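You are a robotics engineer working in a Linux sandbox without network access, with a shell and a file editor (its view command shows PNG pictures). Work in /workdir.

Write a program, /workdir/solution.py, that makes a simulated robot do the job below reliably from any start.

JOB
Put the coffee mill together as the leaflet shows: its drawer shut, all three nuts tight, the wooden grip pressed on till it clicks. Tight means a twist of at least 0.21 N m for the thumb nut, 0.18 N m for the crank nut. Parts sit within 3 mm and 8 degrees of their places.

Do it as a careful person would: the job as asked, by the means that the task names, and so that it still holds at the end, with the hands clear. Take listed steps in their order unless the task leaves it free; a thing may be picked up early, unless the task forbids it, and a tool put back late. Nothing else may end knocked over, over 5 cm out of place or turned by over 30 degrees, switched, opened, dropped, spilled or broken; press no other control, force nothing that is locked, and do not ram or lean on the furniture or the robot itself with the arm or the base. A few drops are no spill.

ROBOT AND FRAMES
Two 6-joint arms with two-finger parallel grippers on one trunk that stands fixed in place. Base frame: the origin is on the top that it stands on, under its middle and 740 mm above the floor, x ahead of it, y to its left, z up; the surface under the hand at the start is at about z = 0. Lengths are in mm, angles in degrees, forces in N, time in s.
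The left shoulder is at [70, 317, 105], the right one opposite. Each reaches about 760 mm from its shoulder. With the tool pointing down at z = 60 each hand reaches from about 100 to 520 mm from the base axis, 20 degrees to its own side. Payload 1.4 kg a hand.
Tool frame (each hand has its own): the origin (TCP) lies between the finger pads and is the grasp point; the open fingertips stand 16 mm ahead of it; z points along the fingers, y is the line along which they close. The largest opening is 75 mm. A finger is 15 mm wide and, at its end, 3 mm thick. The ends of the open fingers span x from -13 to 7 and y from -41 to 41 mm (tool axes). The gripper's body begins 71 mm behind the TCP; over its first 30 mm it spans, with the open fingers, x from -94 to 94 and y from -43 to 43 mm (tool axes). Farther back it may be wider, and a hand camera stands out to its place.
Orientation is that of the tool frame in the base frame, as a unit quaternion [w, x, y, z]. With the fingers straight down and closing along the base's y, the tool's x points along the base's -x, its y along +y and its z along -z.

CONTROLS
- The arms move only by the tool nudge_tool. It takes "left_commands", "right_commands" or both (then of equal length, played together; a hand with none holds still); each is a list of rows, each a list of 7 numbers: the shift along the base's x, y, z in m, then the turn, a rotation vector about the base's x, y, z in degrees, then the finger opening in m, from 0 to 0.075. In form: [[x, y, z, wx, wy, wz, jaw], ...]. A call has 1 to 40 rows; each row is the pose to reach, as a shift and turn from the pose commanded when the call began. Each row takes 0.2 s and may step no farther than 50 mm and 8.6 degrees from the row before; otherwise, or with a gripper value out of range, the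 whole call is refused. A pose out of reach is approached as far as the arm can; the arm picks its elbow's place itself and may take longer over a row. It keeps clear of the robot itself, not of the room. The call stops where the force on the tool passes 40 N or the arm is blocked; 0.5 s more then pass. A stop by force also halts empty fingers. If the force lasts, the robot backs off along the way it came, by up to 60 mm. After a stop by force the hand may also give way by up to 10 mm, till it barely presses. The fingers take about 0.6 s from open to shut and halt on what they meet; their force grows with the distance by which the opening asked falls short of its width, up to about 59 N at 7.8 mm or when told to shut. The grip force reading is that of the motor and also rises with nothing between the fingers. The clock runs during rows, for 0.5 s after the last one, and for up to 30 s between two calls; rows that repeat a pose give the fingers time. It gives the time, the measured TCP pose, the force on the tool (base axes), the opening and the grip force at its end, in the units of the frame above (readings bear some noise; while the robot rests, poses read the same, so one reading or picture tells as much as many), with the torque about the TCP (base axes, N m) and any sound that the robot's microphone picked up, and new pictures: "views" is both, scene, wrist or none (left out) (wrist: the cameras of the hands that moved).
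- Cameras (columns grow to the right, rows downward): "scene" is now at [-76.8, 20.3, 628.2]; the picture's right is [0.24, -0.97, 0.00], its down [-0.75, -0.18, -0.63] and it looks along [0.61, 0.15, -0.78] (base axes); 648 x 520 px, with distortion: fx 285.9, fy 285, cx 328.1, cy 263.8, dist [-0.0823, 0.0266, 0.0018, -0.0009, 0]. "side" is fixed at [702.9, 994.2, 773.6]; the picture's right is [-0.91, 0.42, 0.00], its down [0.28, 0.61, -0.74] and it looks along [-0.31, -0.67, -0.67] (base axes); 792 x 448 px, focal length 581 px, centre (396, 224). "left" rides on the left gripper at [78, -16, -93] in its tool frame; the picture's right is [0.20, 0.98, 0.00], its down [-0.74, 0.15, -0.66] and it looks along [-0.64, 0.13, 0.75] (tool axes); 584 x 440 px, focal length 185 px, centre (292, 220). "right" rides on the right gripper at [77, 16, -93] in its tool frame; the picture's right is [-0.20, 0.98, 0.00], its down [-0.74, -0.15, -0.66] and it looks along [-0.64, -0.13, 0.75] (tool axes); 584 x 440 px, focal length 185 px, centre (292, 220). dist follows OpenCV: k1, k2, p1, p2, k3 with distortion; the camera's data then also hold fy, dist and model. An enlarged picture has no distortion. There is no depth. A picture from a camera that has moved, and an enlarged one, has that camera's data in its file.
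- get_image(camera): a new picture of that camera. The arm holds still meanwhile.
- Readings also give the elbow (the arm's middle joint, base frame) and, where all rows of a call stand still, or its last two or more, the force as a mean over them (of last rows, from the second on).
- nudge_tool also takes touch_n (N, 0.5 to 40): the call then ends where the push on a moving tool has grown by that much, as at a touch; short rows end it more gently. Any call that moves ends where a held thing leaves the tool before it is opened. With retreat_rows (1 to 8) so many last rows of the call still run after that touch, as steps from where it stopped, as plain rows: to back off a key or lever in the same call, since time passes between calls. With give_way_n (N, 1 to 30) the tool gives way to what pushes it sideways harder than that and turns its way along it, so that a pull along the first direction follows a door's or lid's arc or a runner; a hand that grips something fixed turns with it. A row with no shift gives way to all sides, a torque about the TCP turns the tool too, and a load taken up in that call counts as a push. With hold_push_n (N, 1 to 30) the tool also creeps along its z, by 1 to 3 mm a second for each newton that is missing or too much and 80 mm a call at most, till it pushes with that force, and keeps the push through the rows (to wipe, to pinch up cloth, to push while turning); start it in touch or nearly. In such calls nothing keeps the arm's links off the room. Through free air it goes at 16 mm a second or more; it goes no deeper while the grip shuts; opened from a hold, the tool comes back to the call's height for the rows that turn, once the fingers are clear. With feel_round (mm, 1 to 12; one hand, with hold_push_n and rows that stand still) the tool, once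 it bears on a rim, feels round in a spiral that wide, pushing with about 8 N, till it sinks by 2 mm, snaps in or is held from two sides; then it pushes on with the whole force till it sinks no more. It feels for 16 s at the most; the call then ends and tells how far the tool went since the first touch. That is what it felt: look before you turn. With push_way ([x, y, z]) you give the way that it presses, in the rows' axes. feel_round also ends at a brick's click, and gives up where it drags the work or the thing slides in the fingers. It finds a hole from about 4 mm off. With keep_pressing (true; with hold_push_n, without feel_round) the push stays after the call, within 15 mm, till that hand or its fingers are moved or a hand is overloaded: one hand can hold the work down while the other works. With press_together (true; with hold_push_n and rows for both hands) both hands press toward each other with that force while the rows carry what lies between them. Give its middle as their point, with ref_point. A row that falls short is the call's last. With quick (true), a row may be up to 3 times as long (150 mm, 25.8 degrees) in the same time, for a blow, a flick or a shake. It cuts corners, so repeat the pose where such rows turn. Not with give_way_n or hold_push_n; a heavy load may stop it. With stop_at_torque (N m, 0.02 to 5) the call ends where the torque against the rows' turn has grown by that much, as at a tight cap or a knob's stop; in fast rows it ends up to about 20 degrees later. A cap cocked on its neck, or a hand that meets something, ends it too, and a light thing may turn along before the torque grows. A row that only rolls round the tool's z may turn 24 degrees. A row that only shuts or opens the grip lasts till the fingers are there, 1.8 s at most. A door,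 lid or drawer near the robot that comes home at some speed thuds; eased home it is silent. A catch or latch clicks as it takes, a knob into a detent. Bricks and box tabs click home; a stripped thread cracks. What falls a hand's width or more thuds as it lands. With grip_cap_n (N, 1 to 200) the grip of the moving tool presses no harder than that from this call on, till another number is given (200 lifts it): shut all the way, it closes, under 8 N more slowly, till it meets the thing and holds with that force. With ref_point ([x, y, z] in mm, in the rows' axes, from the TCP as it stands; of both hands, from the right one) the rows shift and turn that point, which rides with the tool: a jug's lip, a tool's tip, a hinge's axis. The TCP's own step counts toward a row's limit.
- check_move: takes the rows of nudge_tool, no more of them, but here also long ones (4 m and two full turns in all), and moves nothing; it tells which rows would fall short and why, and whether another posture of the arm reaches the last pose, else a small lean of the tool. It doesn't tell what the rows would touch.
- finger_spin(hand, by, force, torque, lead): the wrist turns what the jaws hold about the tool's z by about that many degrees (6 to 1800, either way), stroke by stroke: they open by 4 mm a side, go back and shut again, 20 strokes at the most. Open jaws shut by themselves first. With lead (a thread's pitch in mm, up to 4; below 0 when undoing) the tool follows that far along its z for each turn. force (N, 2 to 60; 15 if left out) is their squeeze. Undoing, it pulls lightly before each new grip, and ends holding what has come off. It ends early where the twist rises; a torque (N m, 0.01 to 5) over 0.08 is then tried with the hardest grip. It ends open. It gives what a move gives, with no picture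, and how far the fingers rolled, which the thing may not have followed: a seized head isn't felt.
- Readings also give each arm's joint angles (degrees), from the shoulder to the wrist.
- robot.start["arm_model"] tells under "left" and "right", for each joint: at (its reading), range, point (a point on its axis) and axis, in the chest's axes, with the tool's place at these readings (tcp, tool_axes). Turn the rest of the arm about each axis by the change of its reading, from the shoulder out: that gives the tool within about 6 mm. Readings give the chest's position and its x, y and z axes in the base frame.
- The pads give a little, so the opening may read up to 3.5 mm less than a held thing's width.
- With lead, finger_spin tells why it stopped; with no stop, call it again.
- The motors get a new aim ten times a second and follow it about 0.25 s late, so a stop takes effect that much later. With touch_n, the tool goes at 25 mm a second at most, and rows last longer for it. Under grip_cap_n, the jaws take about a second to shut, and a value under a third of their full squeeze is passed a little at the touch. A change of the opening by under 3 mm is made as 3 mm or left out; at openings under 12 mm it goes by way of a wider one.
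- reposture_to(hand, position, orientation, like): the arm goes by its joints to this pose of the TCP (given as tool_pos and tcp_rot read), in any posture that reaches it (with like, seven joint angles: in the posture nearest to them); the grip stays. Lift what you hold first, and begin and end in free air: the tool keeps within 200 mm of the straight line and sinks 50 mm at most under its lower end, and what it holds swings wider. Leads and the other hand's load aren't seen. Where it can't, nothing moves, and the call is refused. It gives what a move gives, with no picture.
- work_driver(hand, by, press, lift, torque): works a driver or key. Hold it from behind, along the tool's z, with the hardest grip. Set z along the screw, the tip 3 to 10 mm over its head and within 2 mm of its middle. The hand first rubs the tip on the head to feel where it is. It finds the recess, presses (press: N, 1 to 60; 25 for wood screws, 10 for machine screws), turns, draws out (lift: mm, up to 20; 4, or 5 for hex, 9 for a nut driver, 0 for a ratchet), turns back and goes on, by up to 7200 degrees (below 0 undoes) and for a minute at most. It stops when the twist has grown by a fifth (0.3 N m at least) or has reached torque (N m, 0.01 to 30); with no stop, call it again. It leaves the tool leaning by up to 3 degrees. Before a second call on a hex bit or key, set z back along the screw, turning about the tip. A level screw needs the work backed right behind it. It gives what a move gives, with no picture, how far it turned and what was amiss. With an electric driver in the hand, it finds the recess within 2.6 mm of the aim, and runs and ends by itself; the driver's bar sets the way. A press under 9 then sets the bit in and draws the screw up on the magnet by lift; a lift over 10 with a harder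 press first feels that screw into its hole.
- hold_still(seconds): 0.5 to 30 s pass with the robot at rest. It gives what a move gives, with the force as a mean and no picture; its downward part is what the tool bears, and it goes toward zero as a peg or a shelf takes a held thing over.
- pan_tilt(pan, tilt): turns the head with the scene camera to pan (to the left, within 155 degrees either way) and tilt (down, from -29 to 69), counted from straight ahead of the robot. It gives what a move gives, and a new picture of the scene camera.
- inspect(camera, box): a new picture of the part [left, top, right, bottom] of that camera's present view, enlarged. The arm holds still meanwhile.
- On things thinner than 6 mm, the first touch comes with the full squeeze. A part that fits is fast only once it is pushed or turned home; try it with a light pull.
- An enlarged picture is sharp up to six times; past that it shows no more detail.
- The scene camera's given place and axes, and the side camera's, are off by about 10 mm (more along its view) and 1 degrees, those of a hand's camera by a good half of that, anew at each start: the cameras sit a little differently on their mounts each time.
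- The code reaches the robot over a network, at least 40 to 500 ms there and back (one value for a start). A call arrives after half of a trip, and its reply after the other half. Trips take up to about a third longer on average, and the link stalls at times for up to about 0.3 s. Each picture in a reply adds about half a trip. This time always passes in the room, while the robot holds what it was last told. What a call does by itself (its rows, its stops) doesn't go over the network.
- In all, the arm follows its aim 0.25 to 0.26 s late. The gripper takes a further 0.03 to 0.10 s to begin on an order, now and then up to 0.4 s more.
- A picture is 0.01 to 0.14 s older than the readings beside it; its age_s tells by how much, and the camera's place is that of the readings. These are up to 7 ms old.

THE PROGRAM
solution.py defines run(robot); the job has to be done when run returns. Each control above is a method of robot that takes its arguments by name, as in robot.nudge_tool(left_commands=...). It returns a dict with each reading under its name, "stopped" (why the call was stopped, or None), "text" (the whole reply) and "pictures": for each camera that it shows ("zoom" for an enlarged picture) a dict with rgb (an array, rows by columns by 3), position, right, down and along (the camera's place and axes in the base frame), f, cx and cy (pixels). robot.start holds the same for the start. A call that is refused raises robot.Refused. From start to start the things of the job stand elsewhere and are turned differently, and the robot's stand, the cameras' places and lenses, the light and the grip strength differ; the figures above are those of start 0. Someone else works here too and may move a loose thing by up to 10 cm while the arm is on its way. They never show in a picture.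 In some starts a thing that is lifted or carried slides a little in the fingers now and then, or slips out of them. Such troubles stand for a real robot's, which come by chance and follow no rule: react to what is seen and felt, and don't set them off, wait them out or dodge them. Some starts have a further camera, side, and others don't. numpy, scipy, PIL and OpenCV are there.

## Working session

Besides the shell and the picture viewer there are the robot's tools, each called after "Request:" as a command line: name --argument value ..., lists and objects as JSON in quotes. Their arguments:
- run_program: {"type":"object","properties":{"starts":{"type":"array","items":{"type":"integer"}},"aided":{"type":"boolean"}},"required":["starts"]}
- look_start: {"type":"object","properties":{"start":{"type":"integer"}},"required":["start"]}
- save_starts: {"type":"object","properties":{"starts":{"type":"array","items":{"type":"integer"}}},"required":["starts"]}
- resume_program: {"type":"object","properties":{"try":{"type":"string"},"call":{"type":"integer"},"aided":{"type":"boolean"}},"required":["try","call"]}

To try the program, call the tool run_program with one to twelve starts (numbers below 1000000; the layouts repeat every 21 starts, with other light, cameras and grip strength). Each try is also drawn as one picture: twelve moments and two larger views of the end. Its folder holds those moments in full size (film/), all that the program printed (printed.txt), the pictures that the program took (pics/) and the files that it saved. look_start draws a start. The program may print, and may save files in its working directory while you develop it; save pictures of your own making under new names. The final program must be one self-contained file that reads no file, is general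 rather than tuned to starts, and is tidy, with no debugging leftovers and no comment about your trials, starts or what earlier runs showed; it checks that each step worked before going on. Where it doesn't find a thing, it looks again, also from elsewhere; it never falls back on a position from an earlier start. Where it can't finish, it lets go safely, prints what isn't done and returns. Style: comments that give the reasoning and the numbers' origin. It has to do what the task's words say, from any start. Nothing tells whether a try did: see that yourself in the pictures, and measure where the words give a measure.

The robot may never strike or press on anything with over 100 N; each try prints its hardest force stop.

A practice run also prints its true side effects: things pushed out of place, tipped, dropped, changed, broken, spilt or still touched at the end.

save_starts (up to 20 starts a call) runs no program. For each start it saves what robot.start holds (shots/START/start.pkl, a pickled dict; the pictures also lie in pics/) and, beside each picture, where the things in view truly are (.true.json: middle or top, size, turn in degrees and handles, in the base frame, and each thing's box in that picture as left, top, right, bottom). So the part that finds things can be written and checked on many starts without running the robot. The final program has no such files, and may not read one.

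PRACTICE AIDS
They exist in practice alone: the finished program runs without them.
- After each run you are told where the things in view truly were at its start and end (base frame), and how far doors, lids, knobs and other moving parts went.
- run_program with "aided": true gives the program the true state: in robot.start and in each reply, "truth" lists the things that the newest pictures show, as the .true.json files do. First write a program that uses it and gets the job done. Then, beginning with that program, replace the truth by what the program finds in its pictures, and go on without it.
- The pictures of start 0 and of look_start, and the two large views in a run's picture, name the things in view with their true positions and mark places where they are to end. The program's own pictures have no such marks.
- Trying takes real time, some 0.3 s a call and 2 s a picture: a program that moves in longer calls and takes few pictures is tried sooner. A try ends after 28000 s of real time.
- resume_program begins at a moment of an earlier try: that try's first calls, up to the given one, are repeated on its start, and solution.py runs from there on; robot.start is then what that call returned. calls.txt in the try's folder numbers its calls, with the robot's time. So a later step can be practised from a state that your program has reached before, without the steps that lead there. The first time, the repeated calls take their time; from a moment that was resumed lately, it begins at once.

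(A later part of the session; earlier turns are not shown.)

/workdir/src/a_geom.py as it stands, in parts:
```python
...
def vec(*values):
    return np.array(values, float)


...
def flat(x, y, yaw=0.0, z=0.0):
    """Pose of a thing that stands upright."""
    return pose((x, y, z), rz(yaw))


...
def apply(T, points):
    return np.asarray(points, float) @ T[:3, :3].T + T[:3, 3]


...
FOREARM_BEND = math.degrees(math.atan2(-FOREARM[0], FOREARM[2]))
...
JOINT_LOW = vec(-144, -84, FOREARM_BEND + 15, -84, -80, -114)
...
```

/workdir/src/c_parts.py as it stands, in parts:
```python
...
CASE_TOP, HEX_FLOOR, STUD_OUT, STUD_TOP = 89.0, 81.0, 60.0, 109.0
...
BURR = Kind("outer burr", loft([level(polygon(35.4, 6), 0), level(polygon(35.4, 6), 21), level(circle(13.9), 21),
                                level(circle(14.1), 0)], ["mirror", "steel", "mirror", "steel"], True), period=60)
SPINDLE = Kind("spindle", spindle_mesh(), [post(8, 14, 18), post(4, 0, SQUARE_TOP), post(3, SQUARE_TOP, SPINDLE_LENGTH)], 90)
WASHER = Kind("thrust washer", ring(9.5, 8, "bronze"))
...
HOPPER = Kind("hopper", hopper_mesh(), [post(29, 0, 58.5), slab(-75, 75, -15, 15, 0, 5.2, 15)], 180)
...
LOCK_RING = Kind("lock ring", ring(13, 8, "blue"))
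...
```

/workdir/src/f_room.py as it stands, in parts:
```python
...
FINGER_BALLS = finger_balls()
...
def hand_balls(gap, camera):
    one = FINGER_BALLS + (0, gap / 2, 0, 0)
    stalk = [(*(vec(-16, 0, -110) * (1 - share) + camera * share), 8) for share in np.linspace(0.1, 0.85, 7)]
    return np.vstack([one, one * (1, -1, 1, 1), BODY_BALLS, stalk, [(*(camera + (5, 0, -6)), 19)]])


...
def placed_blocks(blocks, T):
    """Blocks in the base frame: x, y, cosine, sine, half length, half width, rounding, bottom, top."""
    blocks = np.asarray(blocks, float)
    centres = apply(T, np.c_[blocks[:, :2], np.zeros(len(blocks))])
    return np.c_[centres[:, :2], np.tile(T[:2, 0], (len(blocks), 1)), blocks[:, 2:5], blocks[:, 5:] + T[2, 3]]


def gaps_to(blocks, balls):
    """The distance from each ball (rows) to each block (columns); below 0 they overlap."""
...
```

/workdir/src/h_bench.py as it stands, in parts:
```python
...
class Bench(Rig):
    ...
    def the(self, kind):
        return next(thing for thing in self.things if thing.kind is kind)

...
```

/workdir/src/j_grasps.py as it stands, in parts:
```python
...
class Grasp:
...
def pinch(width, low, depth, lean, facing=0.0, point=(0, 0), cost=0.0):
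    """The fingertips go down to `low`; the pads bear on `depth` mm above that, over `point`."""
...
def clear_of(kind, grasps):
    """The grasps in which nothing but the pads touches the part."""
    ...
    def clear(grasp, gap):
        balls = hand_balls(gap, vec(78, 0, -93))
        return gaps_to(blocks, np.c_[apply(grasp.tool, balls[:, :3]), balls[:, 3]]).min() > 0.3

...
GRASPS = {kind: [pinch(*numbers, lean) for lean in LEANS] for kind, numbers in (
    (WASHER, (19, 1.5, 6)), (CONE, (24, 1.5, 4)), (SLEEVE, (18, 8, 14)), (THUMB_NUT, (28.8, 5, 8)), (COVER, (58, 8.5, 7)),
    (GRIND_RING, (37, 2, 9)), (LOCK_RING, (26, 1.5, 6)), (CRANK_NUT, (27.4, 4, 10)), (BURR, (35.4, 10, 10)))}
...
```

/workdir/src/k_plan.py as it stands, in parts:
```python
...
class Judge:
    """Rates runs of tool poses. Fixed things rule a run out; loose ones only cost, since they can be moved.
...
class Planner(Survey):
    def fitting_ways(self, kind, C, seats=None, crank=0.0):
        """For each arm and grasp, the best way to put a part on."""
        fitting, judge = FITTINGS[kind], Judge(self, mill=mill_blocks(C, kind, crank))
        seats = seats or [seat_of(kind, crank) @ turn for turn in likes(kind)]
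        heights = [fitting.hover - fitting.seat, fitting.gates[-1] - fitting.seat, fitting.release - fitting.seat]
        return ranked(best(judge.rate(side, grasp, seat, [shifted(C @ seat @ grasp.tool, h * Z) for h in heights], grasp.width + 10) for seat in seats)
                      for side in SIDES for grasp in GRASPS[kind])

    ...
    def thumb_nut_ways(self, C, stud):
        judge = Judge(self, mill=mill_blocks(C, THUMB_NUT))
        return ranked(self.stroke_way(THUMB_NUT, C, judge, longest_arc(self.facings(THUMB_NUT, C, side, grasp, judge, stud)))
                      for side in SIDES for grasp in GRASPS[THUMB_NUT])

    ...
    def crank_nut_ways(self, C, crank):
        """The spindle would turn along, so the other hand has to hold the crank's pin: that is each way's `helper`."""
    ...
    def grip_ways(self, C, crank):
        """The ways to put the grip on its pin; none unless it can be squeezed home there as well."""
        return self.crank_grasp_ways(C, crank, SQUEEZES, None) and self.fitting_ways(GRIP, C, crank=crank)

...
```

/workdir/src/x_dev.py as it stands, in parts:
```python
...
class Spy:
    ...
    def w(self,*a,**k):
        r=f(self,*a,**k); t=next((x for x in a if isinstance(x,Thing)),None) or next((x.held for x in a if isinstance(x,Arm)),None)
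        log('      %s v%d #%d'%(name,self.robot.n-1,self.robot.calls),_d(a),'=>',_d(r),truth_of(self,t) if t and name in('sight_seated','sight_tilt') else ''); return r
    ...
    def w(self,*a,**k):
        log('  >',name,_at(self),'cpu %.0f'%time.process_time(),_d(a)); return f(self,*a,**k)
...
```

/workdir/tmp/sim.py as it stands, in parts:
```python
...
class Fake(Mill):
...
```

```bash
cd /workdir && pkill -f tmp/sim.py; cat src/k_plan.py
```

```text
# --------------------------------------------------------------------------------------
# Planning: which arm, which grasp, from which side; and what has to make way first.
# --------------------------------------------------------------------------------------

class Way:
    """One way to do something. `goal` is the pose of the thing to which the grasp applies;
    `balls` is the room that the arm needs, and `blockers` are the loose things in it. The tool's
    pose at the work is `tool`; the `tight` poses lie so near the robot that they may be barred."""

    def __init__(self, side, grasp, goal, score, balls, blockers, tool=None, tight=()):
        self.side, self.grasp, self.goal, self.tool, self.tight = side, grasp, goal, tool, list(tight)
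        self.score, self.balls, self.blockers = score, balls, blockers
        self.extra = self.helper = self.turn = None


def ranked(ways):
    return sorted(filter(None, ways), key=lambda way: -way.score)


def best(ways):
    return next(iter(ranked(ways)), None)


class Judge:
    """Rates runs of tool poses. Fixed things rule a run out; loose ones only cost, since they can be moved.
    `mill` stands for the case and its parts, when the question is about another place or stage."""

    def __init__(self, bench, skip=(), mill=None):
        things = [thing for thing in bench.things if thing not in skip and not thing.holder]
        fixed = [thing.blocks() for thing in things if not thing.loose and (mill is None or thing.seat is None and thing.kind is not CASE)]
        self.rooms = {side: Room(side, bench.bearings.mount(side)[:3, 3], fixed + (mill or []), None, bench.surroundings()) for side in SIDES}
        loose = [(thing, block) for thing in things if thing.loose for block in thing.blocks()]
        self.shunned = bench.shunned
        self.owners, self.blocks = [thing for thing, _ in loose], np.reshape([block for _, block in loose], (-1, 9))

    def in_the_way(self, balls):
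        """The loose things within 5 mm of these balls, and the clearance of the rest."""
        near = np.nonzero(blocks_near(self.blocks, balls))[0]
        gaps = gaps_to(self.blocks[near], balls).min(0)
        return list(dict.fromkeys(self.owners[k] for k in near[gaps < 5])), gaps[gaps >= 5].min(initial=99)

    def rate(self, side, grasp, goal, poses, gap=None, load=None):
        """The way through these poses, or None. A load counts at the first of them."""
        joints = []
        for T in poses:
            q = solve_arm(side, T)
            if q is None or (q < JOINT_LOW + 1).any() or (q > JOINT_HIGH - 1).any():
                return None
            joints.append(q)
        cost = grasp.cost + sum(cost for name, P, cost in self.shunned if name == side and any(
            norm(P[:3, 3] - T[:3, 3]) < 25 and apart(P, T)[1] < 12 for T in poses))
        if cost == math.inf:
            return None
        room, swept, clear = self.rooms[side], [], 12.0
        for q in joints:
            swept.append(room.balls(q, grasp.opening if gap is None else gap, None if swept else load))
            gaps = room.gaps(q, swept[-1])
            # The fingers have to come close; only the rest of the arm earns by its clearance.
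            clear = min(clear, gaps[:FINGERS.start].min(), gaps[FINGERS.stop:].min())
            if clear < 2 or gaps[FINGERS].min() < -0.5:
                return None
        crowding = [room.crowding(balls) for balls in swept]
        swept, joints = np.vstack(swept), np.array(joints)
        blockers, rest = self.in_the_way(swept)
        spare = min((joints - JOINT_LOW).min(), (JOINT_HIGH - joints).min(), 20)
        score = min(clear, rest) + 0.4 * spare - 0.03 * np.abs(joints[0, 4:]).sum() - cost - 0.15 * max(crowding) - 20 * len(blockers)
        return Way(side, grasp, goal, score, swept, blockers, poses[0], itertools.compress(poses, crowding))

    def picks(self, kind, T, side, grasp):
        """The ways to take a thing at T with this arm and grasp, best first."""
        if norm(T[:2, 3] - ARM_FOOT[side][:2]) > 860:
            return []
        ways = []
        for turn in likes(kind, T):
            tool = T @ turn @ grasp.tool
            poses = [tool, backed_off(tool, 40)] + [shifted(tool, 40 * Z)] * (kind is SPINDLE)
            ways.append(self.rate(side, grasp, T @ turn, poses))
        return ranked(ways)


def longest_arc(ways):
    """The longest unbroken run among ways that go once round, 10 degrees apart; 120 degrees are enough."""
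    runs = [list(itertools.takewhile(bool, (ways + ways)[k:k + 13])) for k in range(len(ways))]
    return max(runs, key=lambda run: (len(run), sum(way.score for way in run)))


class Planner(Survey):
    def fitting_ways(self, kind, C, seats=None, crank=0.0):
        """For each arm and grasp, the best way to put a part on."""
        fitting, judge = FITTINGS[kind], Judge(self, mill=mill_blocks(C, kind, crank))
        seats = seats or [seat_of(kind, crank) @ turn for turn in likes(kind)]
        heights = [fitting.hover - fitting.seat, fitting.gates[-1] - fitting.seat, fitting.release - fitting.seat]
        return ranked(best(judge.rate(side, grasp, seat, [shifted(C @ seat @ grasp.tool, h * Z) for h in heights], grasp.width + 10) for seat in seats)
                      for side in SIDES for grasp in GRASPS[kind])

    def facings(self, kind, C, side, grasp, judge, stud=0.0):
        """The ways to hold a nut, from all sides in the order in which it is turned."""
        fitting = FITTINGS[kind]
        seats = [seat_of(kind, stud=stud) @ flat(0, 0, -turn) for turn in range(0, 360, 10)]
        return [judge.rate(side, grasp, seat, [shifted(C @ seat @ grasp.tool, h * Z) for h in (0, fitting.release - fitting.seat + 4)], grasp.width + 10)
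                for seat in seats]

    def stroke_way(self, kind, C, judge, arc):
        """The way to put a nut on in the middle of an arc and to turn it through that; `extra` is its span."""
        if len(arc) < 5:
            return None
        span, grasp, fitting = 10 * (len(arc) - 1), arc[0].grasp, FITTINGS[kind]
        goal = arc[0].goal @ flat(0, 0, -span / 2)
        way = judge.rate(arc[0].side, grasp, goal, [shifted(C @ goal @ grasp.tool, (fitting.hover - fitting.seat) * Z)], grasp.width + 10)
        if way:
            way.extra, way.score = span, np.mean([each.score for each in arc]) + span / 6
            way.tool, way.tight = arc[len(arc) // 2].tool, way.tight + arc[0].tight + arc[-1].tight
            way.balls = np.vstack([way.balls] + [each.balls for each in arc[::2]])
            way.blockers = judge.in_the_way(way.balls)[0]
        return way

    def thumb_nut_ways(self, C, stud):
        judge = Judge(self, mill=mill_blocks(C, THUMB_NUT))
        return ranked(self.stroke_way(THUMB_NUT, C, judge, longest_arc(self.facings(THUMB_NUT, C, side, grasp, judge, stud)))
                      for side in SIDES for grasp in GRASPS[THUMB_NUT])

    def crank_grasp_ways(self, C, crank, grasps, before):
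        """Ways to come at the crank's pin or grip along the fingers."""
        judge, P = Judge(self, mill=mill_blocks(C, before, crank)), C @ seat_of(CRANK, crank)
        return ranked(judge.rate(side, grasp, P, [P @ grasp.tool, P @ grasp.tool @ pose((0, 0, -40))], max(grasp.opening, 34))
                      for side in SIDES for grasp in grasps)

    def crank_nut_ways(self, C, crank):
        """The spindle would turn along, so the other hand has to hold the crank's pin: that is each way's `helper`."""
        judge, helpers, ways = Judge(self, mill=mill_blocks(C, CRANK_NUT, crank)), self.crank_grasp_ways(C, crank, PIN_GRASPS, CRANK_NUT), []
        for side, grasp in itertools.product(SIDES, GRASPS[CRANK_NUT][4:]):
            around, found = self.facings(CRANK_NUT, C, side, grasp, judge), []
            for helper in [helper for helper in helpers if helper.side != side][:12:2] if any(around) else ():
                arc = longest_arc([way if way and least_gap(way.balls[::3], helper.balls[::2]) > 22 else None for way in around])
                way = self.stroke_way(CRANK_NUT, C, judge, arc)
                if way:
                    way.helper, way.score = helper, way.score + helper.score / 2
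                    found.append(way)
            ways.append(best(found))
        return ranked(ways)

    def grip_ways(self, C, crank):
        """The ways to put the grip on its pin; none unless it can be squeezed home there as well."""
        return self.crank_grasp_ways(C, crank, SQUEEZES, None) and self.fitting_ways(GRIP, C, crank=crank)

    def drawer_ways(self, C):
        """The drawer is set on the plinth and pushed in till `extra` mm are left and the fingers near the case."""
        judge, ways = Judge(self, [self.the(DRAWER)], mill_blocks(C, DRAWER)), []
        for side, grasp in itertools.product(SIDES, GRASPS[DRAWER]):
            load = balls_of(DRAWER)
            load[:, :3] = apply(inv(grasp.tool), load[:, :3])
            for left in (34, 48, 60, 72):
                start, end = (C @ DRAWER_SEAT @ pose((0, -out, 0)) @ grasp.tool for out in (104, left))
                way = judge.rate(side, grasp, DRAWER_SEAT, [shifted(start, 4 * Z), shifted(start, 30 * Z), end, backed_off(end, 35)], grasp.width + 10, load)
                if way:
                    way.extra, way.score = left, way.score - left / 12
                    ways.append(way)
                    break
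        return ranked(ways)

    def shutting_ways(self, C, left):
        built = self.the(BURR).seat is not None
        judge = Judge(self, [self.the(DRAWER)], None if built else mill_blocks(C, DRAWER))
        ends = [C @ DRAWER_SEAT @ pose((0, -out, 0)) for out in (left + 6, 0)]
        return ranked(judge.rate(side, grasp, DRAWER_SEAT, [T for end in ends for T in (end @ grasp.tool, backed_off(end @ grasp.tool, 35))])
                      for side in SIDES for grasp in DRAWER_SHUTS)

    def suits_drawer(self, C):
        return bool(self.shutting_ways(C, 72) and self.drawer_ways(C))

    def suits_mill(self, C, span=50):
        """Whether every later step could be done with the case at C, and the nuts turned by `span` degrees a stroke."""
        spindle = self.the(SPINDLE)
        judge = Judge(self, [spindle])
        cranks = sorted(range(0, 360, 45), key=lambda crank: apply(C @ seat_of(GRIP, crank), (0, 0, 0))[0])
        return (all(any(way.extra >= span for way in self.thumb_nut_ways(C, stud)) for stud in (-STUD_OUT, STUD_OUT))
                and any(judge.picks(SPINDLE, spindle.T, way.side, way.grasp) for way in self.fitting_ways(SPINDLE, C))
                and all(self.fitting_ways(kind, C) for kind in (BURR, WASHER, HOPPER, LOCK_RING))
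                and any(way.extra >= span for crank in cranks for way in self.crank_nut_ways(C, crank))
                and any(self.grip_ways(C, crank) for crank in cranks))

    def case_move(self, suits):
        """The least troublesome slide of the case to a place that suits, or None."""
        C, judge = self.bearings.case(), Judge(self, mill=[])
        # Its outline with the drawer's knob, as balls that stand 12 mm out for the slide's wandering.
        rim = np.array([(x, y, 22) for x in np.linspace(-68, 68, 8) for y in np.linspace(-75, 54, 8) if abs(x) > 60 or not -70 < y < 50])
        fixed = np.vstack([judge.rooms["left"].solids, judge.rooms["left"].column, *self.surroundings()])
        options = []
        for dx, dy, turn in itertools.product(range(-210, 211, 35), range(-210, 211, 35), range(-100, 101, 25)):
            goal = flat(C[0, 3] + dx, C[1, 3] + dy, yaw_of(C) + turn)
            near, far = sorted(norm(goal[:2, 3] - foot[:2]) for foot in ARM_FOOT.values())
            if 230 < near < 440 and far < 740 and (dx or dy or turn):
                steps = [between(C, goal, share) for share in np.linspace(0, 1, 2 + int(math.hypot(dx, dy) / 30 + abs(turn) / 15))]
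                balls = np.c_[np.vstack([apply(T, rim) for T in steps[1:]]), np.full(len(rim) * (len(steps) - 1), 22.0)]
                if gaps_to(fixed, balls).min() > 0 and self.on_table(balls[:, :3]).min() > 30:
                    # A stud behind the hopper is hard to get at, so they should stand side by side as the arm sees them.
                    askew = abs(unit(min((goal[:3, 3] - foot for foot in ARM_FOOT.values()), key=norm)) @ goal[:3, 0])
                    cost = math.hypot(dx, dy) / 12 + abs(turn) / 8 + abs(near - 340) / 8 + 12 * askew + 8 * len(judge.in_the_way(balls)[0])
                    options.append((cost, steps, balls))
        refused = []
        for _, steps, balls in sorted(options, key=lambda option: option[0]):
            goal = steps[-1]
            if any(distance < 40 and angle < 20 for distance, angle in (apart(goal, T) for T in refused)):
                continue
            way = best(judge.rate(side, grasp, goal, [T @ grasp.tool for T in steps] + [shifted(T @ grasp.tool, 35 * Z) for T in (C, goal)])
                       for side in SIDES for grasp in CASE_GRASPS)
            if way and suits(goal):
                way.balls = np.vstack([way.balls, balls])
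                way.blockers = judge.in_the_way(way.balls)[0]
                return way
            refused += [goal] * bool(way)
            if len(refused) > 30:
                break
        return None

    def spots(self, thing, keep_out, sides):
        """Free places on the table, the handiest for these arms first."""
        radius = thing.kind.radius if tilt_of(thing.kind.stances[0]) < 20 else thing.kind.height / 2 + 4
        cells = np.array([(x, y, 10, radius) for x in range(-60, 700, 25) for y in range(-800, 801, 25)], float)
        cells = cells[self.on_table(cells) > radius + 35]
        blocks = [other.blocks() for other in self.things if other is not thing and not other.holder]
        blocks += [placed_blocks(POLE, np.eye(4)), *self.surroundings()] + [placed_blocks(FOOT, flat(*foot[:2])) for foot in ARM_FOOT.values()]
        free = gaps_to(np.vstack(blocks), cells).min(1)
        if keep_out is not None:
            low = keep_out[keep_out[:, 2] - keep_out[:, 3] < thing.kind.height + 15]
            gaps = np.linalg.norm(cells[:, None, :2] - low[:, :2], axis=2) - low[:, 3]
            free = np.minimum(free, gaps.min(1, initial=999) - radius + 8)
        reaches = np.array([np.linalg.norm(cells[:, :2] - ARM_FOOT[side][:2], axis=1) for side in sides])
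        cost = (np.maximum(np.abs(reaches - 370) - 70, 0).sum(0) + 0.15 * np.linalg.norm(cells[:, :2] - thing.middle[:2], axis=1) - 2 * np.minimum(free, 60)
                + 2 * np.maximum(170 - np.linalg.norm(cells[:, :2] - self.the(CASE).middle[:2], axis=1), 0))
        taken = []
        for k in np.argsort(cost):
            if free[k] > 20 and reaches.max(0)[k] < 660 and all(norm(cells[k, :2] - before) > 45 for before in taken):
                taken.append(cells[k, :2])
                yield cells[k, :2]

    def put_aside_way(self, thing, holds, wanted=(), keep_out=None):
        """How to put a thing down so that one of the wanted ways can take it from there. `holds` are the
        ways in which it can be picked up now. Gives the hold and the put, or None."""
        kind, judge, found = thing.kind, Judge(self, [thing]), []
        stance = kind.stances[0]
        stance = pose(-apply(stance, kind.middle) * (1, 1, 0)) @ stance
        for sides in dict.fromkeys(frozenset([hold.side] + [way.side for way in wanted[:1]]) for hold in holds):
            feasible = 0
            for spot in itertools.islice(self.spots(thing, keep_out, sides), 30):
                onward, count = {}, len(found)
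                for hold, yaw in itertools.product([hold for hold in holds if hold.side in sides], ROUND):
                    T = flat(*spot, yaw) @ stance
                    put = judge.rate(hold.side, hold.grasp, T, [T @ hold.grasp.tool, backed_off(T @ hold.grasp.tool, 40)])
                    if put and not put.blockers:
                        key = yaw % (kind.period or 1) if tilt_of(stance) < 20 else yaw
                        if key not in onward:
                            onward[key] = max((pick.score + way.score for way in wanted for pick in judge.picks(kind, T, way.side, way.grasp)[:1]
                                               if not pick.blockers), default=None if wanted else 0)
                        if onward[key] is not None:
                            found.append((hold.score + put.score + onward[key] - feasible, hold, put))
                feasible += len(found) > count
                if feasible == 4:
                    break
        return max(found, key=lambda option: option[0])[1:] if found else None

    def rake_way(self, thing):
        """With the hand rolled over, the camera no longer limits the lean and the arm reaches some 40 mm
        farther. A corner of the shut fingers then drops into a hole and draws the thing in by `extra`."""
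        judge, ways = Judge(self, [thing]), []
        for side, (hole, radius), roll, lean in itertools.product(SIDES, HOOKS.get(thing.kind, ()), (-65, 65, -80, 80), range(40, 72, 3)):
            hole = apply(thing.T, hole)
            if norm(hole - ARM_FOOT[side]) < 600:
                continue
            outward = unit((hole - ARM_FOOT[side]) * (1, 1, 0))
            R = tool_rot(heading(outward), lean) @ rz(roll)
            corner = min(TIP_CORNERS @ R.T, key=lambda point: point[2])
            tool = pose(hole + max(9 - radius, -radius / 3) * outward - 0.4 * radius * Z - corner, R)
            lane = np.array([(*(thing.middle - share * outward)[:2], 10, thing.kind.radius) for share in (15, 30)])
            way = judge.rate(side, Grasp(0, inv(thing.T) @ tool, lean / 2, 0), thing.T, [tool, backed_off(tool, 30), shifted(tool, -35 * outward)])
            if way:
                way.extra, way.balls = -35 * outward, np.vstack([way.balls, lane])
                way.blockers = judge.in_the_way(way.balls)[0]
                ways.append(way)
        return best(ways)

    def push_way(self, thing):
        """A thing that lies too near the robot or the leaflet to be gripped is pushed out by `extra`.
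        The shut fingertips meet it at its foot, so that it doesn't tip; the hand may stand any way."""
        judge, own, ways = Judge(self, [thing]), thing.blocks(), []
        fixed, hand = np.vstack([judge.rooms["left"].solids, judge.rooms["left"].column]), hand_balls(0, vec(78, 0, -93))
        for direction in map(along, range(0, 360, 20)):
            lane = np.array([(*(thing.middle + share * direction)[:2], 14, 0) for share in range(-100, 46)])
            rooms, start = gaps_to(fixed, lane[100:]).min(1), lane[:100][gaps_to(own, lane[:100] * (1, 1, 0.3, 1)).min(1) > 9][-1]
            if rooms[-1] < rooms[0] + 6 or rooms.min() < rooms[0] - 2 or self.on_table(lane[-1]) < 40:
                continue
            for facing, lean, roll in itertools.product(range(0, 360, 30), (10, 30, 50, 65), (0, 90, 180, 270)):
                R = tool_rot(facing, lean) @ rz(roll)
                tool = pose(vec(*start[:2], 3) - R @ FINGER_TIP * (1, 1, 0) - (TIP_CORNERS @ R[2]).min() * Z, R)
                balls = np.vstack([np.c_[apply(T, hand[:, :3]), hand[:, 3]] for T in (tool, shifted(tool, 8 * Z), backed_off(tool, 20))])
                gaps, touching = (gaps_to(own, placed).min(1) for placed in (balls, balls[:len(hand)] + (*7 * direction, 0)))
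                if gaps.min() < 2 or (balls[:len(hand)][touching < 0, 2] > 12).any():
                    continue
                for side in SIDES:
                    way = judge.rate(side, Grasp(0, inv(thing.T) @ tool, 0, 0), thing.T,
                                     [tool, backed_off(tool, 30), shifted(tool, 45 * direction), backed_off(shifted(tool, 45 * direction), 30)])
                    if way:
                        way.extra, way.balls = 45 * direction, np.vstack([way.balls, lane[115::15] + (0, 0, 0, thing.kind.radius)])
                        way.blockers = judge.in_the_way(way.balls)[0]
                        way.score += (rooms[-1] - rooms[0]) / 3
                        ways.append(way)
        return best(ways)

    def swing_way(self, crank, turn, grasps, before):
        """The hold that takes the crank farthest through a turn; `extra` is the tool's poses on the way."""
        C, ways = self.bearings.case(), []
        marks = np.linspace(0, turn, math.ceil(abs(turn) / 12) + 1)[1:]
        judges = [Judge(self, mill=mill_blocks(C, before, crank + mark)) for mark in marks]
        for start, share in itertools.product(self.crank_grasp_ways(C, crank, grasps, before)[:40], (0, 0.7)):
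            way = Way(start.side, start.grasp, start.goal, start.score, start.balls, [], start.tool, start.tight)
            way.extra = []
            for mark, judge in zip(marks, judges):
                # The pin turns between the pads, so the hand needn't turn all the way with the crank.
                P = C @ seat_of(CRANK, crank + mark)
                tool = turned(P @ start.grasp.tool, (share - 1) * mark * Z, apply(P, (CRANK_THROW, 0, 0)))
                step = judge.rate(start.side, start.grasp, P, [tool, tool @ pose((0, 0, -30))], 40)
                if not step or step.blockers:
                    break
                way.extra.append(tool)
                way.tight += step.tight[:1]
                way.score, way.balls, way.turn = way.score + 10, np.vstack([way.balls, step.balls]), mark
            ways += [way] * bool(way.extra)
        return best(ways)
```

```bash
cd /workdir && cat tmp/why.py | head -40; cat tmp/sim.py | cut -c1-200 | head -120
```

```text
import sys; argv=sys.argv[1:]; sys.argv=sys.argv[:1]
from tmp.sim import *
def why(b,thing,grasps=None,n=3):
    J=Judge(b,[thing]); out=[]
    for side in SIDES:
        res=[]
        for gi,gr in enumerate(grasps or GRASPS[thing.kind]):
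            for turn in likes(thing.kind,thing.T):
                tool=thing.T@turn@gr.tool; ps=[tool,backed_off(tool,40)]; sl=min(slack(side,T) for T in ps)
                if sl<1: res.append((-200+sl,gi,'slack')); continue
                gs=[J.rooms[side].gaps(q,J.rooms[side].balls(q,gr.opening)) for q in [solve_arm(side,T) for T in ps]]; gp=np.min(gs,0)
                res.append((round(gp.min(),1),gi,'ball %d/%d'%(gp.argmin(),len(gp)),round(heading(-tool[:3,0]))))
        print('  ',side,sorted(res,key=lambda r:-r[0])[:n])
def upto(k,n):
    b=Fake(k)
    for st in b.steps()[:n]: b.insist(*st[1:])
    return b
"""Kinematic dry run of the whole job with perfect sight."""
from tmp.fake import *
import traceback
LEAF=pickle.load(open('/workdir/tmp/leaf.pkl','rb'))
def true_pose(t):
    k,off=NAMES[t['name']]
    if k is GRIP: return flat(*t['centre'][:2],t['yaw'])@pose(-apply(GRIP.stances[0],GRIP.middle)*(1,1,0))@GRIP.stances[0]
    return flat(*t['centre'][:2],t['yaw'],t['foot_top_z'][0])@pose((*off,0))
OUT=[]
def say(*a): OUT.append(' '.join(map(str,a))); V and print(*a,flush=True)
class Fake(Mill):
    def __init__(s,k,jig=0):
        T,table,start,mounts=LEAF[k]; s.robot=None; s.arms={x:Arm(x,s) for x in SIDES}; s.take(start); s.bearings=Bearings(mounts); s.things=[]; s.table=table; s.clock=0; s.width={}; s.refuted=[]; s.s
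        rng=np.random.default_rng(jig); G=flat(*rng.normal(0,6,2),rng.normal(0,1)) if jig else np.eye(4)
        for t in L[str(k)]:
            th=Thing(NAMES[t['name']][0],G@true_pose(t),s); s.things.append(th)
            if th.kind is CASE: s.bearings.forget_case(th.lying,1,1)
            if th.kind is SPINDLE: s.things.append(Thing(BLOCK,flat(*th.lying[:2,3],yaw_of(th.lying)),s))
        s.things.append(Thing(LEAFLET,T,s))
    def survey(s):
        for arm in s.arms.values():
            arm.line(shifted(arm.T,20*Z)); arm.follow([arm.true_q,solve_arm(arm.side,parked(arm.side,arm.q[0]))],rest=1)
        s.park()
    def check_things(s): s.clock+=1.5
    def find_case(s,name): s.clock+=1; return True
    def sight_loose(s,t,name): s.clock+=1; return (None,Fit(t.T))
    def lay(s,*a): pass
    def sight_tilt(s,*a): pass
    def sight_seated(s,t,*a): s.clock+=1; return Fit(t.T)
    def sight_held(s,arm,*a,**k): s.clock+=1; return Fit(arm.held.T)
    def close_on(s,arm,grasp,*a,**k): s.width[arm.side]=grasp.width; return Mill.close_on(s,arm,grasp,*a,**k)
    def sight_spindle(s,n): return None
    def reach_crank(s,way): s.width[way.side]=way.grasp.width; say('      crank hold',D(way),'crank %.0f'%s.crank); return Mill.reach_crank(s,way)
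    def rake(s,t,way): s.width[way.side]=0; say('      RAKE',t.kind.name,D(way),t.middle[:2],way.extra); Mill.rake(s,t,way)
    def stroked(s,nut,*a): s.turns=nut.turned/360
    def screw(s,nut,way,helper=None): say('      screw',D(way)); s.turns=0; s.span=way.extra; Mill.screw(s,nut,way,helper)
    def take_thing(s,t,way): say('      take',t.kind.name,D(way),t.middle[:2]); Mill.take_thing(s,t,way)
    def put_down(s,way): say('      PUT DOWN',s.arms[way.side].held.kind.name,way.goal[:2,3]); Mill.put_down(s,way)
    def slide_case(s,way): say('      SLIDE',D(way),s.bearings.case()[:2,3],round(yaw_of(s.bearings.case())),'->',way.goal[:2,3],round(yaw_of(way.goal))); Mill.slide_case(s,way)
    def swing_crank(s,g,b): say('      SWING %.0f'%s.crank,g); Mill.swing_crank(s,g,b)
    def troubled(s,t): say('   TROUBLE',t,[f.name for f in traceback.extract_tb(t.__traceback__)][1:])
def D(x): return '(%s lean %.0f sc %.0f %s)'%(x.side,math.degrees(math.acos(np.clip(-x.grasp.tool[2,2],-1,1))),x.score,x.extra if np.isscalar(x.extra) else '')
def play(self,aims,jaws=None,pressing=False,**o):
    b=self.rig; jaws=np.broadcast_to(self.jaw if jaws is None else jaws,len(aims)); b.clock+=0.2*len(aims)+0.8; prev=self.aim; f=3 if o.get('quick') else 1
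    who=[x.name for x in traceback.extract_stack()][-5:-1]
    for A in aims:
        d,a=apart(prev,A); prev=A
        if d>50*f or a>8.6*f: say('   STEP TOO LONG',round(d),round(a,1),who)
        if slack(self.side,A)<-4 : say('   REACH',round(slack(self.side,A)),who); break
    self.aim=self.read=aims[-1]; self.q=solve_arm(self.side,self.aim); self.jaw=float(jaws[-1])
    if self.jaw>self.gap or self.jaw>b.width.get(self.side,0): self.gap=self.jaw
    else: self.gap=max(b.width.get(self.side,0)-1,0)
    self.buckled=False
    other=self.other; g=least_gap(b.arm_balls(self.side,self.true_q,self.gap),b.arm_balls(other.side,other.true_q,other.gap))
    if g<0: say('   ARMS TOUCH',round(g),who)
    return dict(text='click',stopped='torque' if 'stop_at_torque' in o and b.turns>6 else None)
Arm.play=play
def may_reach(self,T,jaw):
    room=self.rig.room(self); c=room.crowding(room.balls(solve_arm(self.side,T),jaw)); return 55-c>float(os.environ.get('GAP',15))
Arm.may_reach=may_reach
g['print']=lambda *a:None
def go(k,jig=0):
    OUT.clear(); b=Fake(k,jig); t0=time.process_time(); ok=True
    for step in b.steps():
        say('  ',step[0],'%.0fs cpu %.0f'%(b.clock,time.process_time()-t0))
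        try: b.insist(*step[1:])
        except Trouble as e: say('FAILED',step[0],e); ok=False; break
        except Exception: say('CRASH',traceback.format_exc()); ok=False; break
    if ok: b.stand_clear()
    txt='\n'.join(OUT); open(f'/workdir/tmp/sim{k}.txt','w').write(txt+'\n')
    print(k,'OK' if ok else OUT[-1][-600:],'sim %.0f cpu %.0f'%(b.clock,time.process_time()-t0),{w:txt.count(w) for w in ('PUT DOWN','RAKE','SLIDE','SWING','would meet','TROUBLE','TOO LONG','REACH','T
    return b
V=False
if __name__=='__main__':
    V=len(sys.argv)==2
    for k in sys.argv[1:]: go(*map(int,k.split(':')))
```

```bash
cd /workdir && cat > tmp/t1.py <<'EOF'
from tmp.why import *
b=Fake(3)
for low in (10,12,15):
  JOINT_LOW[2]=FOREARM_BEND+low
  for (x,y,yaw) in ((330,-50,120),(330,50,90),(300,100,60)):
    C=flat(x,y,yaw); sp=b.the(SPINDLE); J=Judge(b,[sp])
    cranks=range(0,360,45)
    print(low,x,y,[max((w.extra for w in b.thumb_nut_ways(C,s)),default=0) for s in (-STUD_OUT,STUD_OUT)],len(b.fitting_ways(SPINDLE,C)),[len(b.fitting_ways(k,C)) for k in (BURR,WASHER,HOPPER,LOCK_RING)],
      [max((w.extra for w in b.crank_nut_ways(C,c)),default=0) for c in cranks],[len(b.grip_ways(C,c)) for c in cranks])
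EOF
./py tmp/t1.py
```

```text
10 330 -50 [90, 120] 0 [17, 9, 69, 9] [50, 50, 80, 0, 0, 0, 120, 60] [14, 14, 14, 13, 13, 13, 13, 13]
10 330 50 [120, 120] 0 [12, 9, 74, 9] [0, 100, 70, 90, 120, 120, 50, 110] [13, 14, 14, 14, 14, 12, 12, 12]
10 300 100 [120, 80] 0 [16, 8, 66, 8] [70, 0, 0, 80, 120, 120, 60, 40] [11, 12, 11, 12, 14, 12, 11, 12]
12 330 -50 [90, 120] 0 [17, 9, 69, 9] [50, 50, 80, 0, 0, 0, 120, 60] [14, 14, 14, 13, 13, 13, 13, 13]
12 330 50 [120, 120] 0 [12, 9, 74, 9] [0, 100, 70, 90, 120, 120, 50, 110] [13, 14, 14, 14, 14, 12, 12, 12]
12 300 100 [120, 80] 0 [16, 8, 66, 8] [70, 0, 0, 80, 120, 120, 60, 40] [11, 12, 11, 12, 14, 12, 11, 12]
15 330 -50 [90, 120] 0 [17, 9, 69, 9] [50, 50, 80, 0, 0, 0, 120, 60] [14, 14, 14, 13, 13, 13, 13, 13]
15 330 50 [120, 120] 0 [12, 9, 74, 9] [0, 100, 70, 90, 120, 120, 50, 110] [13, 14, 14, 14, 14, 12, 12, 12]
15 300 100 [120, 80] 0 [16, 8, 66, 8] [70, 0, 0, 80, 120, 120, 60, 40] [11, 12, 11, 12, 14, 12, 11, 12]
```

```bash
cd /workdir && cat src/j_grasps.py; cat > tmp/t1.py <<'EOF'
from tmp.why import *
print({k.name:len(v) for k,v in GRASPS.items()})
EOF
./py tmp/t1.py
```

```text
# --------------------------------------------------------------------------------------
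# How each part can be gripped, and how it goes on.
# --------------------------------------------------------------------------------------

class Grasp:
    """The tool's pose in a part's frame, the width between the pads, and how much it is disliked."""

    def __init__(self, width, tool, cost=0.0, opening=None):
        self.width, self.tool, self.cost = width, tool, cost
        self.opening = min(75.0, width + 16) if opening is None else opening


def pinch(width, low, depth, lean, facing=0.0, point=(0, 0), cost=0.0):
    """The fingertips go down to `low`; the pads bear on `depth` mm above that, over `point`."""
    R = tool_rot(facing, lean)
    # The pad's middle line runs 19 degrees off the tool's z, and the tip is 11 mm wide.
    beyond = min(depth / 2 * math.tan(math.radians(lean - 19)), 10)
    tip = vec(*point, low + 5.5 * abs(math.sin(math.radians(lean)))) + beyond * along(facing)
    return Grasp(width, pose(tip - R @ FINGER_TIP, R), cost + max(-lean, 0) / 10 + max(lean - 45, 0) / 10)


def pinch_at(width, point, lean, facing=0.0, cost=0.0):
    """A point is taken in the middle of the pads, 7 mm from their tips."""
    R = tool_rot(facing, lean)
    return Grasp(width, pose(point - R @ (-2, 0, FINGER_TIP[2] - 7), R), cost)


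def clear_of(kind, grasps):
    """The grasps in which nothing but the pads touches the part."""
    blocks = placed_blocks(kind.blocks, np.eye(4))

    def clear(grasp, gap):
        balls = hand_balls(gap, vec(78, 0, -93))
        return gaps_to(blocks, np.c_[apply(grasp.tool, balls[:, :3]), balls[:, 3]]).min() > 0.3

    return [grasp for grasp in grasps if clear(grasp, grasp.width + 2) and clear(grasp, grasp.opening)]


# Above the spindle the arm needs a lean of 35 or more. Past 48 the camera meets the table,
# unless the fingertips stay higher. Much lean also reaches farthest; leaning back reaches nearest.
LEANS = (-33, -20, 0, 15, 28, 35, 41, 47)
ROUND = range(0, 360, 15)
GRASPS = {kind: [pinch(*numbers, lean) for lean in LEANS] for kind, numbers in (
    (WASHER, (19, 1.5, 6)), (CONE, (24, 1.5, 4)), (SLEEVE, (18, 8, 14)), (THUMB_NUT, (28.8, 5, 8)), (COVER, (58, 8.5, 7)),
    (GRIND_RING, (37, 2, 9)), (LOCK_RING, (26, 1.5, 6)), (CRANK_NUT, (27.4, 4, 10)), (BURR, (35.4, 10, 10)))}
GRASPS[COVER].append(pinch(58, 10, 4, 50, cost=2))
GRASPS[BURR].append(pinch(35.4, 13, 6, 51, cost=2))
GRASPS[SPINDLE] = clear_of(SPINDLE, [pinch(6, low, 25, lean, cost=abs(lean - 35) / 10) for low in (52, 72) for lean in (-10, 10, 25, 40, 55, 70)])
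GRASPS[HOPPER] = clear_of(HOPPER, [pinch(57, low, depth, lean, facing, cost=cost) for facing in range(0, 180, 15) for low, depth, leans, cost in (
    (25, 20, (15, 35, 45, 54), 0), (35, 20, (0, 45, 59), 1), (46, 9, (64,), 3)) for lean in leans])
GRASPS[CRANK] = clear_of(CRANK, [pinch(14, 1.5, 8, lean, facing, (32, 0)) for facing in (0, 180) for lean in LEANS]
                         + [pinch(23.8, 2.5, 10, lean, facing, cost=3) for facing in ROUND for lean in (0, 35, 46)]
                         + [pinch(8, 13, 12, lean, facing, (CRANK_THROW, 0), 9) for facing in ROUND for lean in (20, 50)])
# The grip lies on its side, so the lean on the mill is that on the table and 85 more.
GRASPS[GRIP] = ([pinch_at(24, (0, 0, 10), lean) for lean in (55, 65, 75, 85, 100, 115, 130)]
                + [pinch_at(24, (0, 0, 10), -lean, 180) for lean in (50, 65, 80, 95, 115)])
# The drawer goes in held across its box or, less firmly, by its front.
GRASPS[DRAWER] = clear_of(DRAWER, [pinch(55, 18, 15, lean, facing, (0, y), y / 10) for lean in (-20, 0, 20, 35, 45, 52)
                                   for facing in (90, 270) for y in (14, 24, 34, 46)]
                          + [pinch(7.8, 37, 6, lean, facing, (0, -3.8), 6) for lean in (-15, 0, 15, 30, 45, 57) for facing in (0, 180)])
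# Grasps that only serve to put a part elsewhere: the drawer by whichever end is in reach, the grip by its ends.
SHIFTS = {DRAWER: clear_of(DRAWER, [pinch(55, 24, 10, lean, facing, (0, y), 7) for lean in (45, 55) for facing in (90, 270) for y in (60, 82)]
                           + [pinch(width, low, 7, lean, facing + turn, point, 12) for lean in (45, 55) for turn in (0, 180) for width, low, facing, point in (
                               (7.8, 34, 0, (-22, -3.8)), (7.8, 34, 0, (22, -3.8)), (3.4, 26, 0, (0, 94.3)), (18.5, 19, 90, (0, -24)))]),
          GRIP: [Grasp(38, inv(GRIP.stances[0]) @ pinch(38, 7, 12, lean, facing, (19, 0)).tool, 8, 50) for lean in LEANS for facing in (90, 270)]}
# It is shut by the knob: pinched, or else pushed with the side of the shut fingers.
DRAWER_SHUTS = (clear_of(DRAWER, [pinch(18.5, 19, 8, lean, facing, (0, -24)) for lean in (-25, -12, 0, 15, 40, 52) for facing in (90, 270)])
                + [Grasp(0, pinch(0, 17, 10, lean, facing, (0, -33.5)).tool, 6, 0) for lean in (-15, 0, 20, 35, 48) for facing in (0, 180)])
# The case can't be lifted. It is slid, pinched between the burr's recess and the top's edge.
CASE_GRASPS = [pinch(41.2, 82.5, 6, lean, facing, (0, y)) for lean in (-15, 0, 15, 30, 42, 52) for facing in (0, 180) for y in (-39.2, 39.2)]
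# In the crank's frame: holding its pin, turning it by the grip, and squeezing the grip on against its underside.
PIN_GRASPS = [pinch_at(8, (CRANK_THROW, 0, 23), lean, facing) for lean in (50, 70, 90) for facing in ROUND]
KNOB_GRASPS = [pinch_at(27, (CRANK_THROW, 0, 34), lean, facing) for lean in (50, 70, 90) for facing in ROUND]
SQUEEZES = [Grasp(48, pose((CRANK_THROW, 0, 26), tool_rot(facing, 90) @ rz(roll)) @ pose((3, 0, -3)), opening=75) for facing in ROUND for roll in (-90, 90)]
# Holes by which a thing out of reach can be raked in: their middles and radii.
HOOKS = {kind: [((0, 0, kind.height), 4.8)] for kind in (WASHER, THUMB_NUT, COVER, GRIND_RING, LOCK_RING)}
HOOKS.update({BURR: [((0, 0, BURR.height), 13.9)], CRANK: [((0, 0, 13.6), 4)], HOPPER: [((x, 0, 5.2), 4.9) for x in (-STUD_OUT, STUD_OUT)],
              DRAWER: [((0, y, 35.4), 20) for y in (24, 48, 72)]})


def likes(kind, T=None):
    """The turns about its own axis that leave a part as it was; none count while it lies on its side."""
    lying = T is not None and 45 < tilt_of(T) < 135
    return [pose(R=rz(turn)) for turn in ([0] if lying else range(0, 360, kind.period or 15))]


def backed_off(T, distance):
    """The pose from which the tool comes in: between straight above and straight behind."""
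    return shifted(T, distance * unit(2 * Z - T[:3, 2]))


class Fitting:
    """How a part goes on; all heights are those of its bottom. It ends at `seat`, may catch at the
    `gates` unless it is within `capture` mm, and is let go at `release`. Where its turn matters,
    a miss is also answered with the `twists`."""

    def __init__(self, seat, gates, capture, release=None, twists=(0,), hover=None):
        self.seat, self.gates, self.capture, self.twists = seat, gates, capture, twists
        self.release = seat if release is None else release
        self.hover = gates[0] + 12 if hover is None else hover


SPINDLE_TOP, SQUARE_END = SPINDLE_FOOT + SPINDLE_LENGTH, SPINDLE_FOOT + SQUARE_TOP
DRAWER_SEAT = pose((0, -54.9, 14))
# The first three rings slide the last of their way, since the hand can't follow them down the spindle.
FITTINGS = {BURR: Fitting(HEX_FLOOR, [CASE_TOP], 1.3, twists=(0, 0, 3, -3)),
            SPINDLE: Fitting(SPINDLE_FOOT, [HEX_FLOOR], 1.3, hover=114),
            WASHER: Fitting(85, [SPINDLE_TOP, SQUARE_END], 3, 140),
            CONE: Fitting(93, [SPINDLE_TOP, SQUARE_END], 3, 140),
            SLEEVE: Fitting(115, [SPINDLE_TOP, SQUARE_END], 3, 135),
            HOPPER: Fitting(CASE_TOP, [STUD_TOP], 1.6, twists=(0, 0, 1.5, -1.5), hover=SPINDLE_TOP + 8),
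            THUMB_NUT: Fitting(94.6, [STUD_TOP], 1.5, 102.3),
            COVER: Fitting(142, [SPINDLE_TOP, SQUARE_END, 147.3], 2.5),
            GRIND_RING: Fitting(158, [SPINDLE_TOP, SQUARE_END], 3, 159.5),
            LOCK_RING: Fitting(170, [SPINDLE_TOP, SQUARE_END], 3, 171.5),
            CRANK: Fitting(178, [SPINDLE_TOP, SQUARE_END], 1.2, twists=(0, 0, 14, -14, 30, -30)),
            CRANK_NUT: Fitting(191.4, [SPINDLE_TOP], 1.5, 198),
            GRIP: Fitting(188, [206], 1.4, 194)}


def seat_of(kind, crank=0.0, stud=0.0):
    """A part's place in the case's frame, when the crank points that way."""
    if kind is DRAWER:
        return DRAWER_SEAT
    T = flat(stud, 0, crank if kind in (CRANK, GRIP) else 0, FITTINGS[kind].seat)
    return T @ pose((CRANK_THROW, 0, 0)) if kind is GRIP else T


def mill_blocks(C, before, crank=0.0):
    """The case at C with the parts that go on before this one. The thumb nuts hide beside the hopper."""
    kinds = itertools.takewhile(lambda kind: kind is not before, [DRAWER, *FITTINGS])
    return [placed_blocks(CASE.blocks, C)] + [placed_blocks(kind.blocks, C @ seat_of(kind, crank)) for kind in kinds if kind is not THUMB_NUT]
{'thrust washer': 8, 'cone burr': 8, 'sleeve': 8, 'thumb nut': 8, 'hopper cover': 9, 'grind ring': 8, 'lock ring': 8, 'crank nut': 8, 'outer burr': 9, 'spindle': 0, 'hopper': 96, 'crank arm': 87, 'wooden grip': 12, 'drawer': 46}
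```

```bash
cd /workdir && grep -n -B1 -A4 "^SPINDLE =" src/c_parts.py; grep -n "SPINDLE_FOOT\b.*=\|SQUARE_TOP.*=" src/*.py | head; cat > tmp/t1.py <<'EOF'
from tmp.why import *
blocks = placed_blocks(SPINDLE.blocks, np.eye(4)); print(SPINDLE.blocks)
for low in (52,62,72):
  for lean in (-10,10,25,40,55,70):
    g=pinch(6,low,25,lean); o=[]
    for gap in (g.width+2,g.opening):
        balls = hand_balls(gap, vec(78, 0, -93)); G=gaps_to(blocks, np.c_[apply(g.tool, balls[:, :3]), balls[:, 3]]); i,j=np.unravel_index(G.argmin(),G.shape); o.append((round(G.min(),1),int(i),int(j),round(G[2*len(FINGER_BALLS):].min(),1)))
    print(low,lean,o)
EOF
./py tmp/t1.py
```

```text
102-                                level(circle(14.1), 0)], ["mirror", "steel", "mirror", "steel"], True), period=60)
103:SPINDLE = Kind("spindle", spindle_mesh(), [post(8, 14, 18), post(4, 0, SQUARE_TOP), post(3, SQUARE_TOP, SPINDLE_LENGTH)], 90)
104-WASHER = Kind("thrust washer", ring(9.5, 8, "bronze"))
105-CONE = Kind("cone burr", lathe([(11.9, 0), (11.8, 9), (8, 22), (4.65, 22), (4.65, 0)], ["mirror", "mirror", "steel", "mirror", "steel"]))
106-SLEEVE = Kind("sleeve", ring(9, 27, "white"))
107-HOPPER = Kind("hopper", hopper_mesh(), [post(29, 0, 58.5), slab(-75, 75, -15, 15, 0, 5.2, 15)], 180)
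src/c_parts.py:10:SPINDLE_FOOT, SPINDLE_LENGTH, SQUARE_TOP = 65.0, 141.0, 128.0
src/j_grasps.py:109:            SPINDLE: Fitting(SPINDLE_FOOT, [HEX_FLOOR], 1.3, hover=114),
[[  0.   0.   0.   0.   8.  14.  18.]
 [  0.   0.   0.   0.   4.   0. 128.]
 [  0.   0.   0.   0.   3. 128. 141.]]
52 -10 [(np.float64(-0.6), 142, 2, np.float64(-0.6)), (np.float64(-0.6), 142, 2, np.float64(-0.6))]
52 10 [(np.float64(-9.2), 142, 2, np.float64(-9.2)), (np.float64(-9.2), 142, 2, np.float64(-9.2))]
52 25 [(np.float64(-4.1), 137, 2, np.float64(-4.1)), (np.float64(-4.1), 137, 2, np.float64(-4.1))]
52 40 [(np.float64(0.0), 27, 1, np.float64(4.5)), (np.float64(4.5), 132, 2, np.float64(4.5))]
52 55 [(np.float64(0.0), 20, 1, np.float64(15.9)), (np.float64(7.0), 20, 1, np.float64(15.9))]
52 70 [(np.float64(0.0), 13, 1, np.float64(33.6)), (np.float64(7.0), 13, 1, np.float64(33.6))]
62 -10 [(np.float64(0.0), 30, 1, np.float64(1.7)), (np.float64(1.7), 142, 2, np.float64(1.7))]
62 10 [(np.float64(-2.2), 142, 2, np.float64(-2.2)), (np.float64(-2.2), 142, 2, np.float64(-2.2))]
62 25 [(np.float64(0.0), 46, 1, np.float64(3.1)), (np.float64(3.1), 137, 2, np.float64(3.1))]
62 40 [(np.float64(0.0), 27, 1, np.float64(11.5)), (np.float64(7.0), 27, 1, np.float64(11.5))]
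62 55 [(np.float64(0.0), 20, 1, np.float64(22.4)), (np.float64(7.0), 20, 1, np.float64(22.4))]
62 70 [(np.float64(0.0), 13, 1, np.float64(36.9)), (np.float64(7.0), 13, 1, np.float64(36.9))]
72 -10 [(np.float64(0.0), 30, 1, np.float64(8.3)), (np.float64(7.0), 30, 1, np.float64(8.3))]
72 10 [(np.float64(0.0), 15, 1, np.float64(7.2)), (np.float64(7.0), 15, 1, np.float64(7.2))]
72 25 [(np.float64(0.0), 28, 1, np.float64(12.1)), (np.float64(7.0), 28, 1, np.float64(12.1))]
72 40 [(np.float64(0.0), 27, 1, np.float64(20.0)), (np.float64(7.0), 27, 1, np.float64(20.0))]
72 55 [(np.float64(0.0), 20, 1, np.float64(27.5)), (np.float64(7.0), 20, 1, np.float64(27.5))]
72 70 [(np.float64(0.0), 13, 1, np.float64(40.6)), (np.float64(7.0), 13, 1, np.float64(40.6))]
```

```bash
cd /workdir && cat > tmp/e1.py <<'EOF'
from tmp.ed import *
sub('j_grasps','def clear_of(kind, grasps):','def clear_of(kind, grasps, play=2):')
sub('j_grasps','clear(grasp, grasp.width + 2) and','clear(grasp, grasp.width + play) and')
sub('j_grasps','for lean in (-10, 10, 25, 40, 55, 70)])','for lean in (-10, 10, 25, 40, 55, 70)], 3)')
EOF
./py tmp/e1.py; time ./simall 0 1 2 3 4 5 6 7 8 9 10 11 12 13 14 15 16 17 18 19 2>&1 | cut -c1-200
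```

```text
0 OK sim 1119 cpu 12 {'SWING': 2}
1 OK sim 1204 cpu 46 {'PUT DOWN': 4, 'RAKE': 3, 'SLIDE': 2, 'SWING': 1, 'would meet': 10, 'TROUBLE': 10}
2 OK sim 1170 cpu 24 {'PUT DOWN': 3, 'RAKE': 4, 'SLIDE': 1, 'SWING': 1}
3 OK sim 1080 cpu 20 {'PUT DOWN': 4, 'SWING': 1, 'would meet': 9, 'TROUBLE': 9}
4 OK sim 1138 cpu 23 {'PUT DOWN': 3, 'RAKE': 2, 'SLIDE': 1, 'SWING': 1, 'would meet': 2, 'TROUBLE': 2}
5 FAILED tighten the second thumb nut the thumb nut is out of reach sim 560 cpu 15 {'PUT DOWN': 3, 'SLIDE': 1, 'TROUBLE': 6}
6 OK sim 1127 cpu 21 {'PUT DOWN': 3, 'RAKE': 2, 'SLIDE': 1, 'SWING': 1}
7 OK sim 1106 cpu 18 {'PUT DOWN': 2, 'SLIDE': 1, 'SWING': 1}
8 OK sim 1067 cpu 20 {'PUT DOWN': 1, 'SLIDE': 1, 'SWING': 1}
9 OK sim 1053 cpu 18 {'PUT DOWN': 3, 'SWING': 1}
10 FAILED put the thrust washer on the thrust washer is out of reach sim 160 cpu 71 {'RAKE': 29, 'would meet': 34, 'TROUBLE': 40}
11 OK sim 1066 cpu 17 {'PUT DOWN': 1, 'SLIDE': 1, 'SWING': 1}
12 OK sim 1116 cpu 25 {'PUT DOWN': 2, 'SLIDE': 2, 'SWING': 1}
13 FAILED press the wooden grip on the wooden grip is out of reach sim 1022 cpu 33 {'PUT DOWN': 2, 'RAKE': 2, 'would meet': 13, 'TROUBLE': 19}
14 FAILED put the hopper on the hopper is out of reach sim 362 cpu 11 {'PUT DOWN': 3, 'SLIDE': 1, 'TROUBLE': 6}
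15 FAILED tighten the second thumb nut the thumb nut is out of reach sim 552 cpu 20 {'PUT DOWN': 1, 'RAKE': 2, 'SLIDE': 1, 'would meet': 8, 'TROUBLE': 14}
16 OK sim 1078 cpu 17 {'PUT DOWN': 2, 'SLIDE': 1, 'SWING': 1}
17 OK sim 1052 cpu 15 {'PUT DOWN': 1, 'SWING': 1}
18 OK sim 1089 cpu 20 {'PUT DOWN': 2, 'SLIDE': 1, 'SWING': 1}
19 OK sim 1137 cpu 21 {'PUT DOWN': 3, 'RAKE': 2, 'SLIDE': 1, 'SWING': 1, 'would meet': 1, 'TROUBLE': 1}
real	4m10.231s
user	7m48.410s
sys	0m1.285s
```

```bash
cd /workdir && ./mk && tail -3 solution.py
```

```text
    b.stand_clear(); report(b); import resource; log('FINISHED',_at(b),'rss',resource.getrusage(resource.RUSAGE_SELF).ru_maxrss//1024,'cpu %.0f'%time.process_time(),'real %.0f'%(time.time()-_T0))
def run(robot):
    drive(Mill(Spy(robot)))
```

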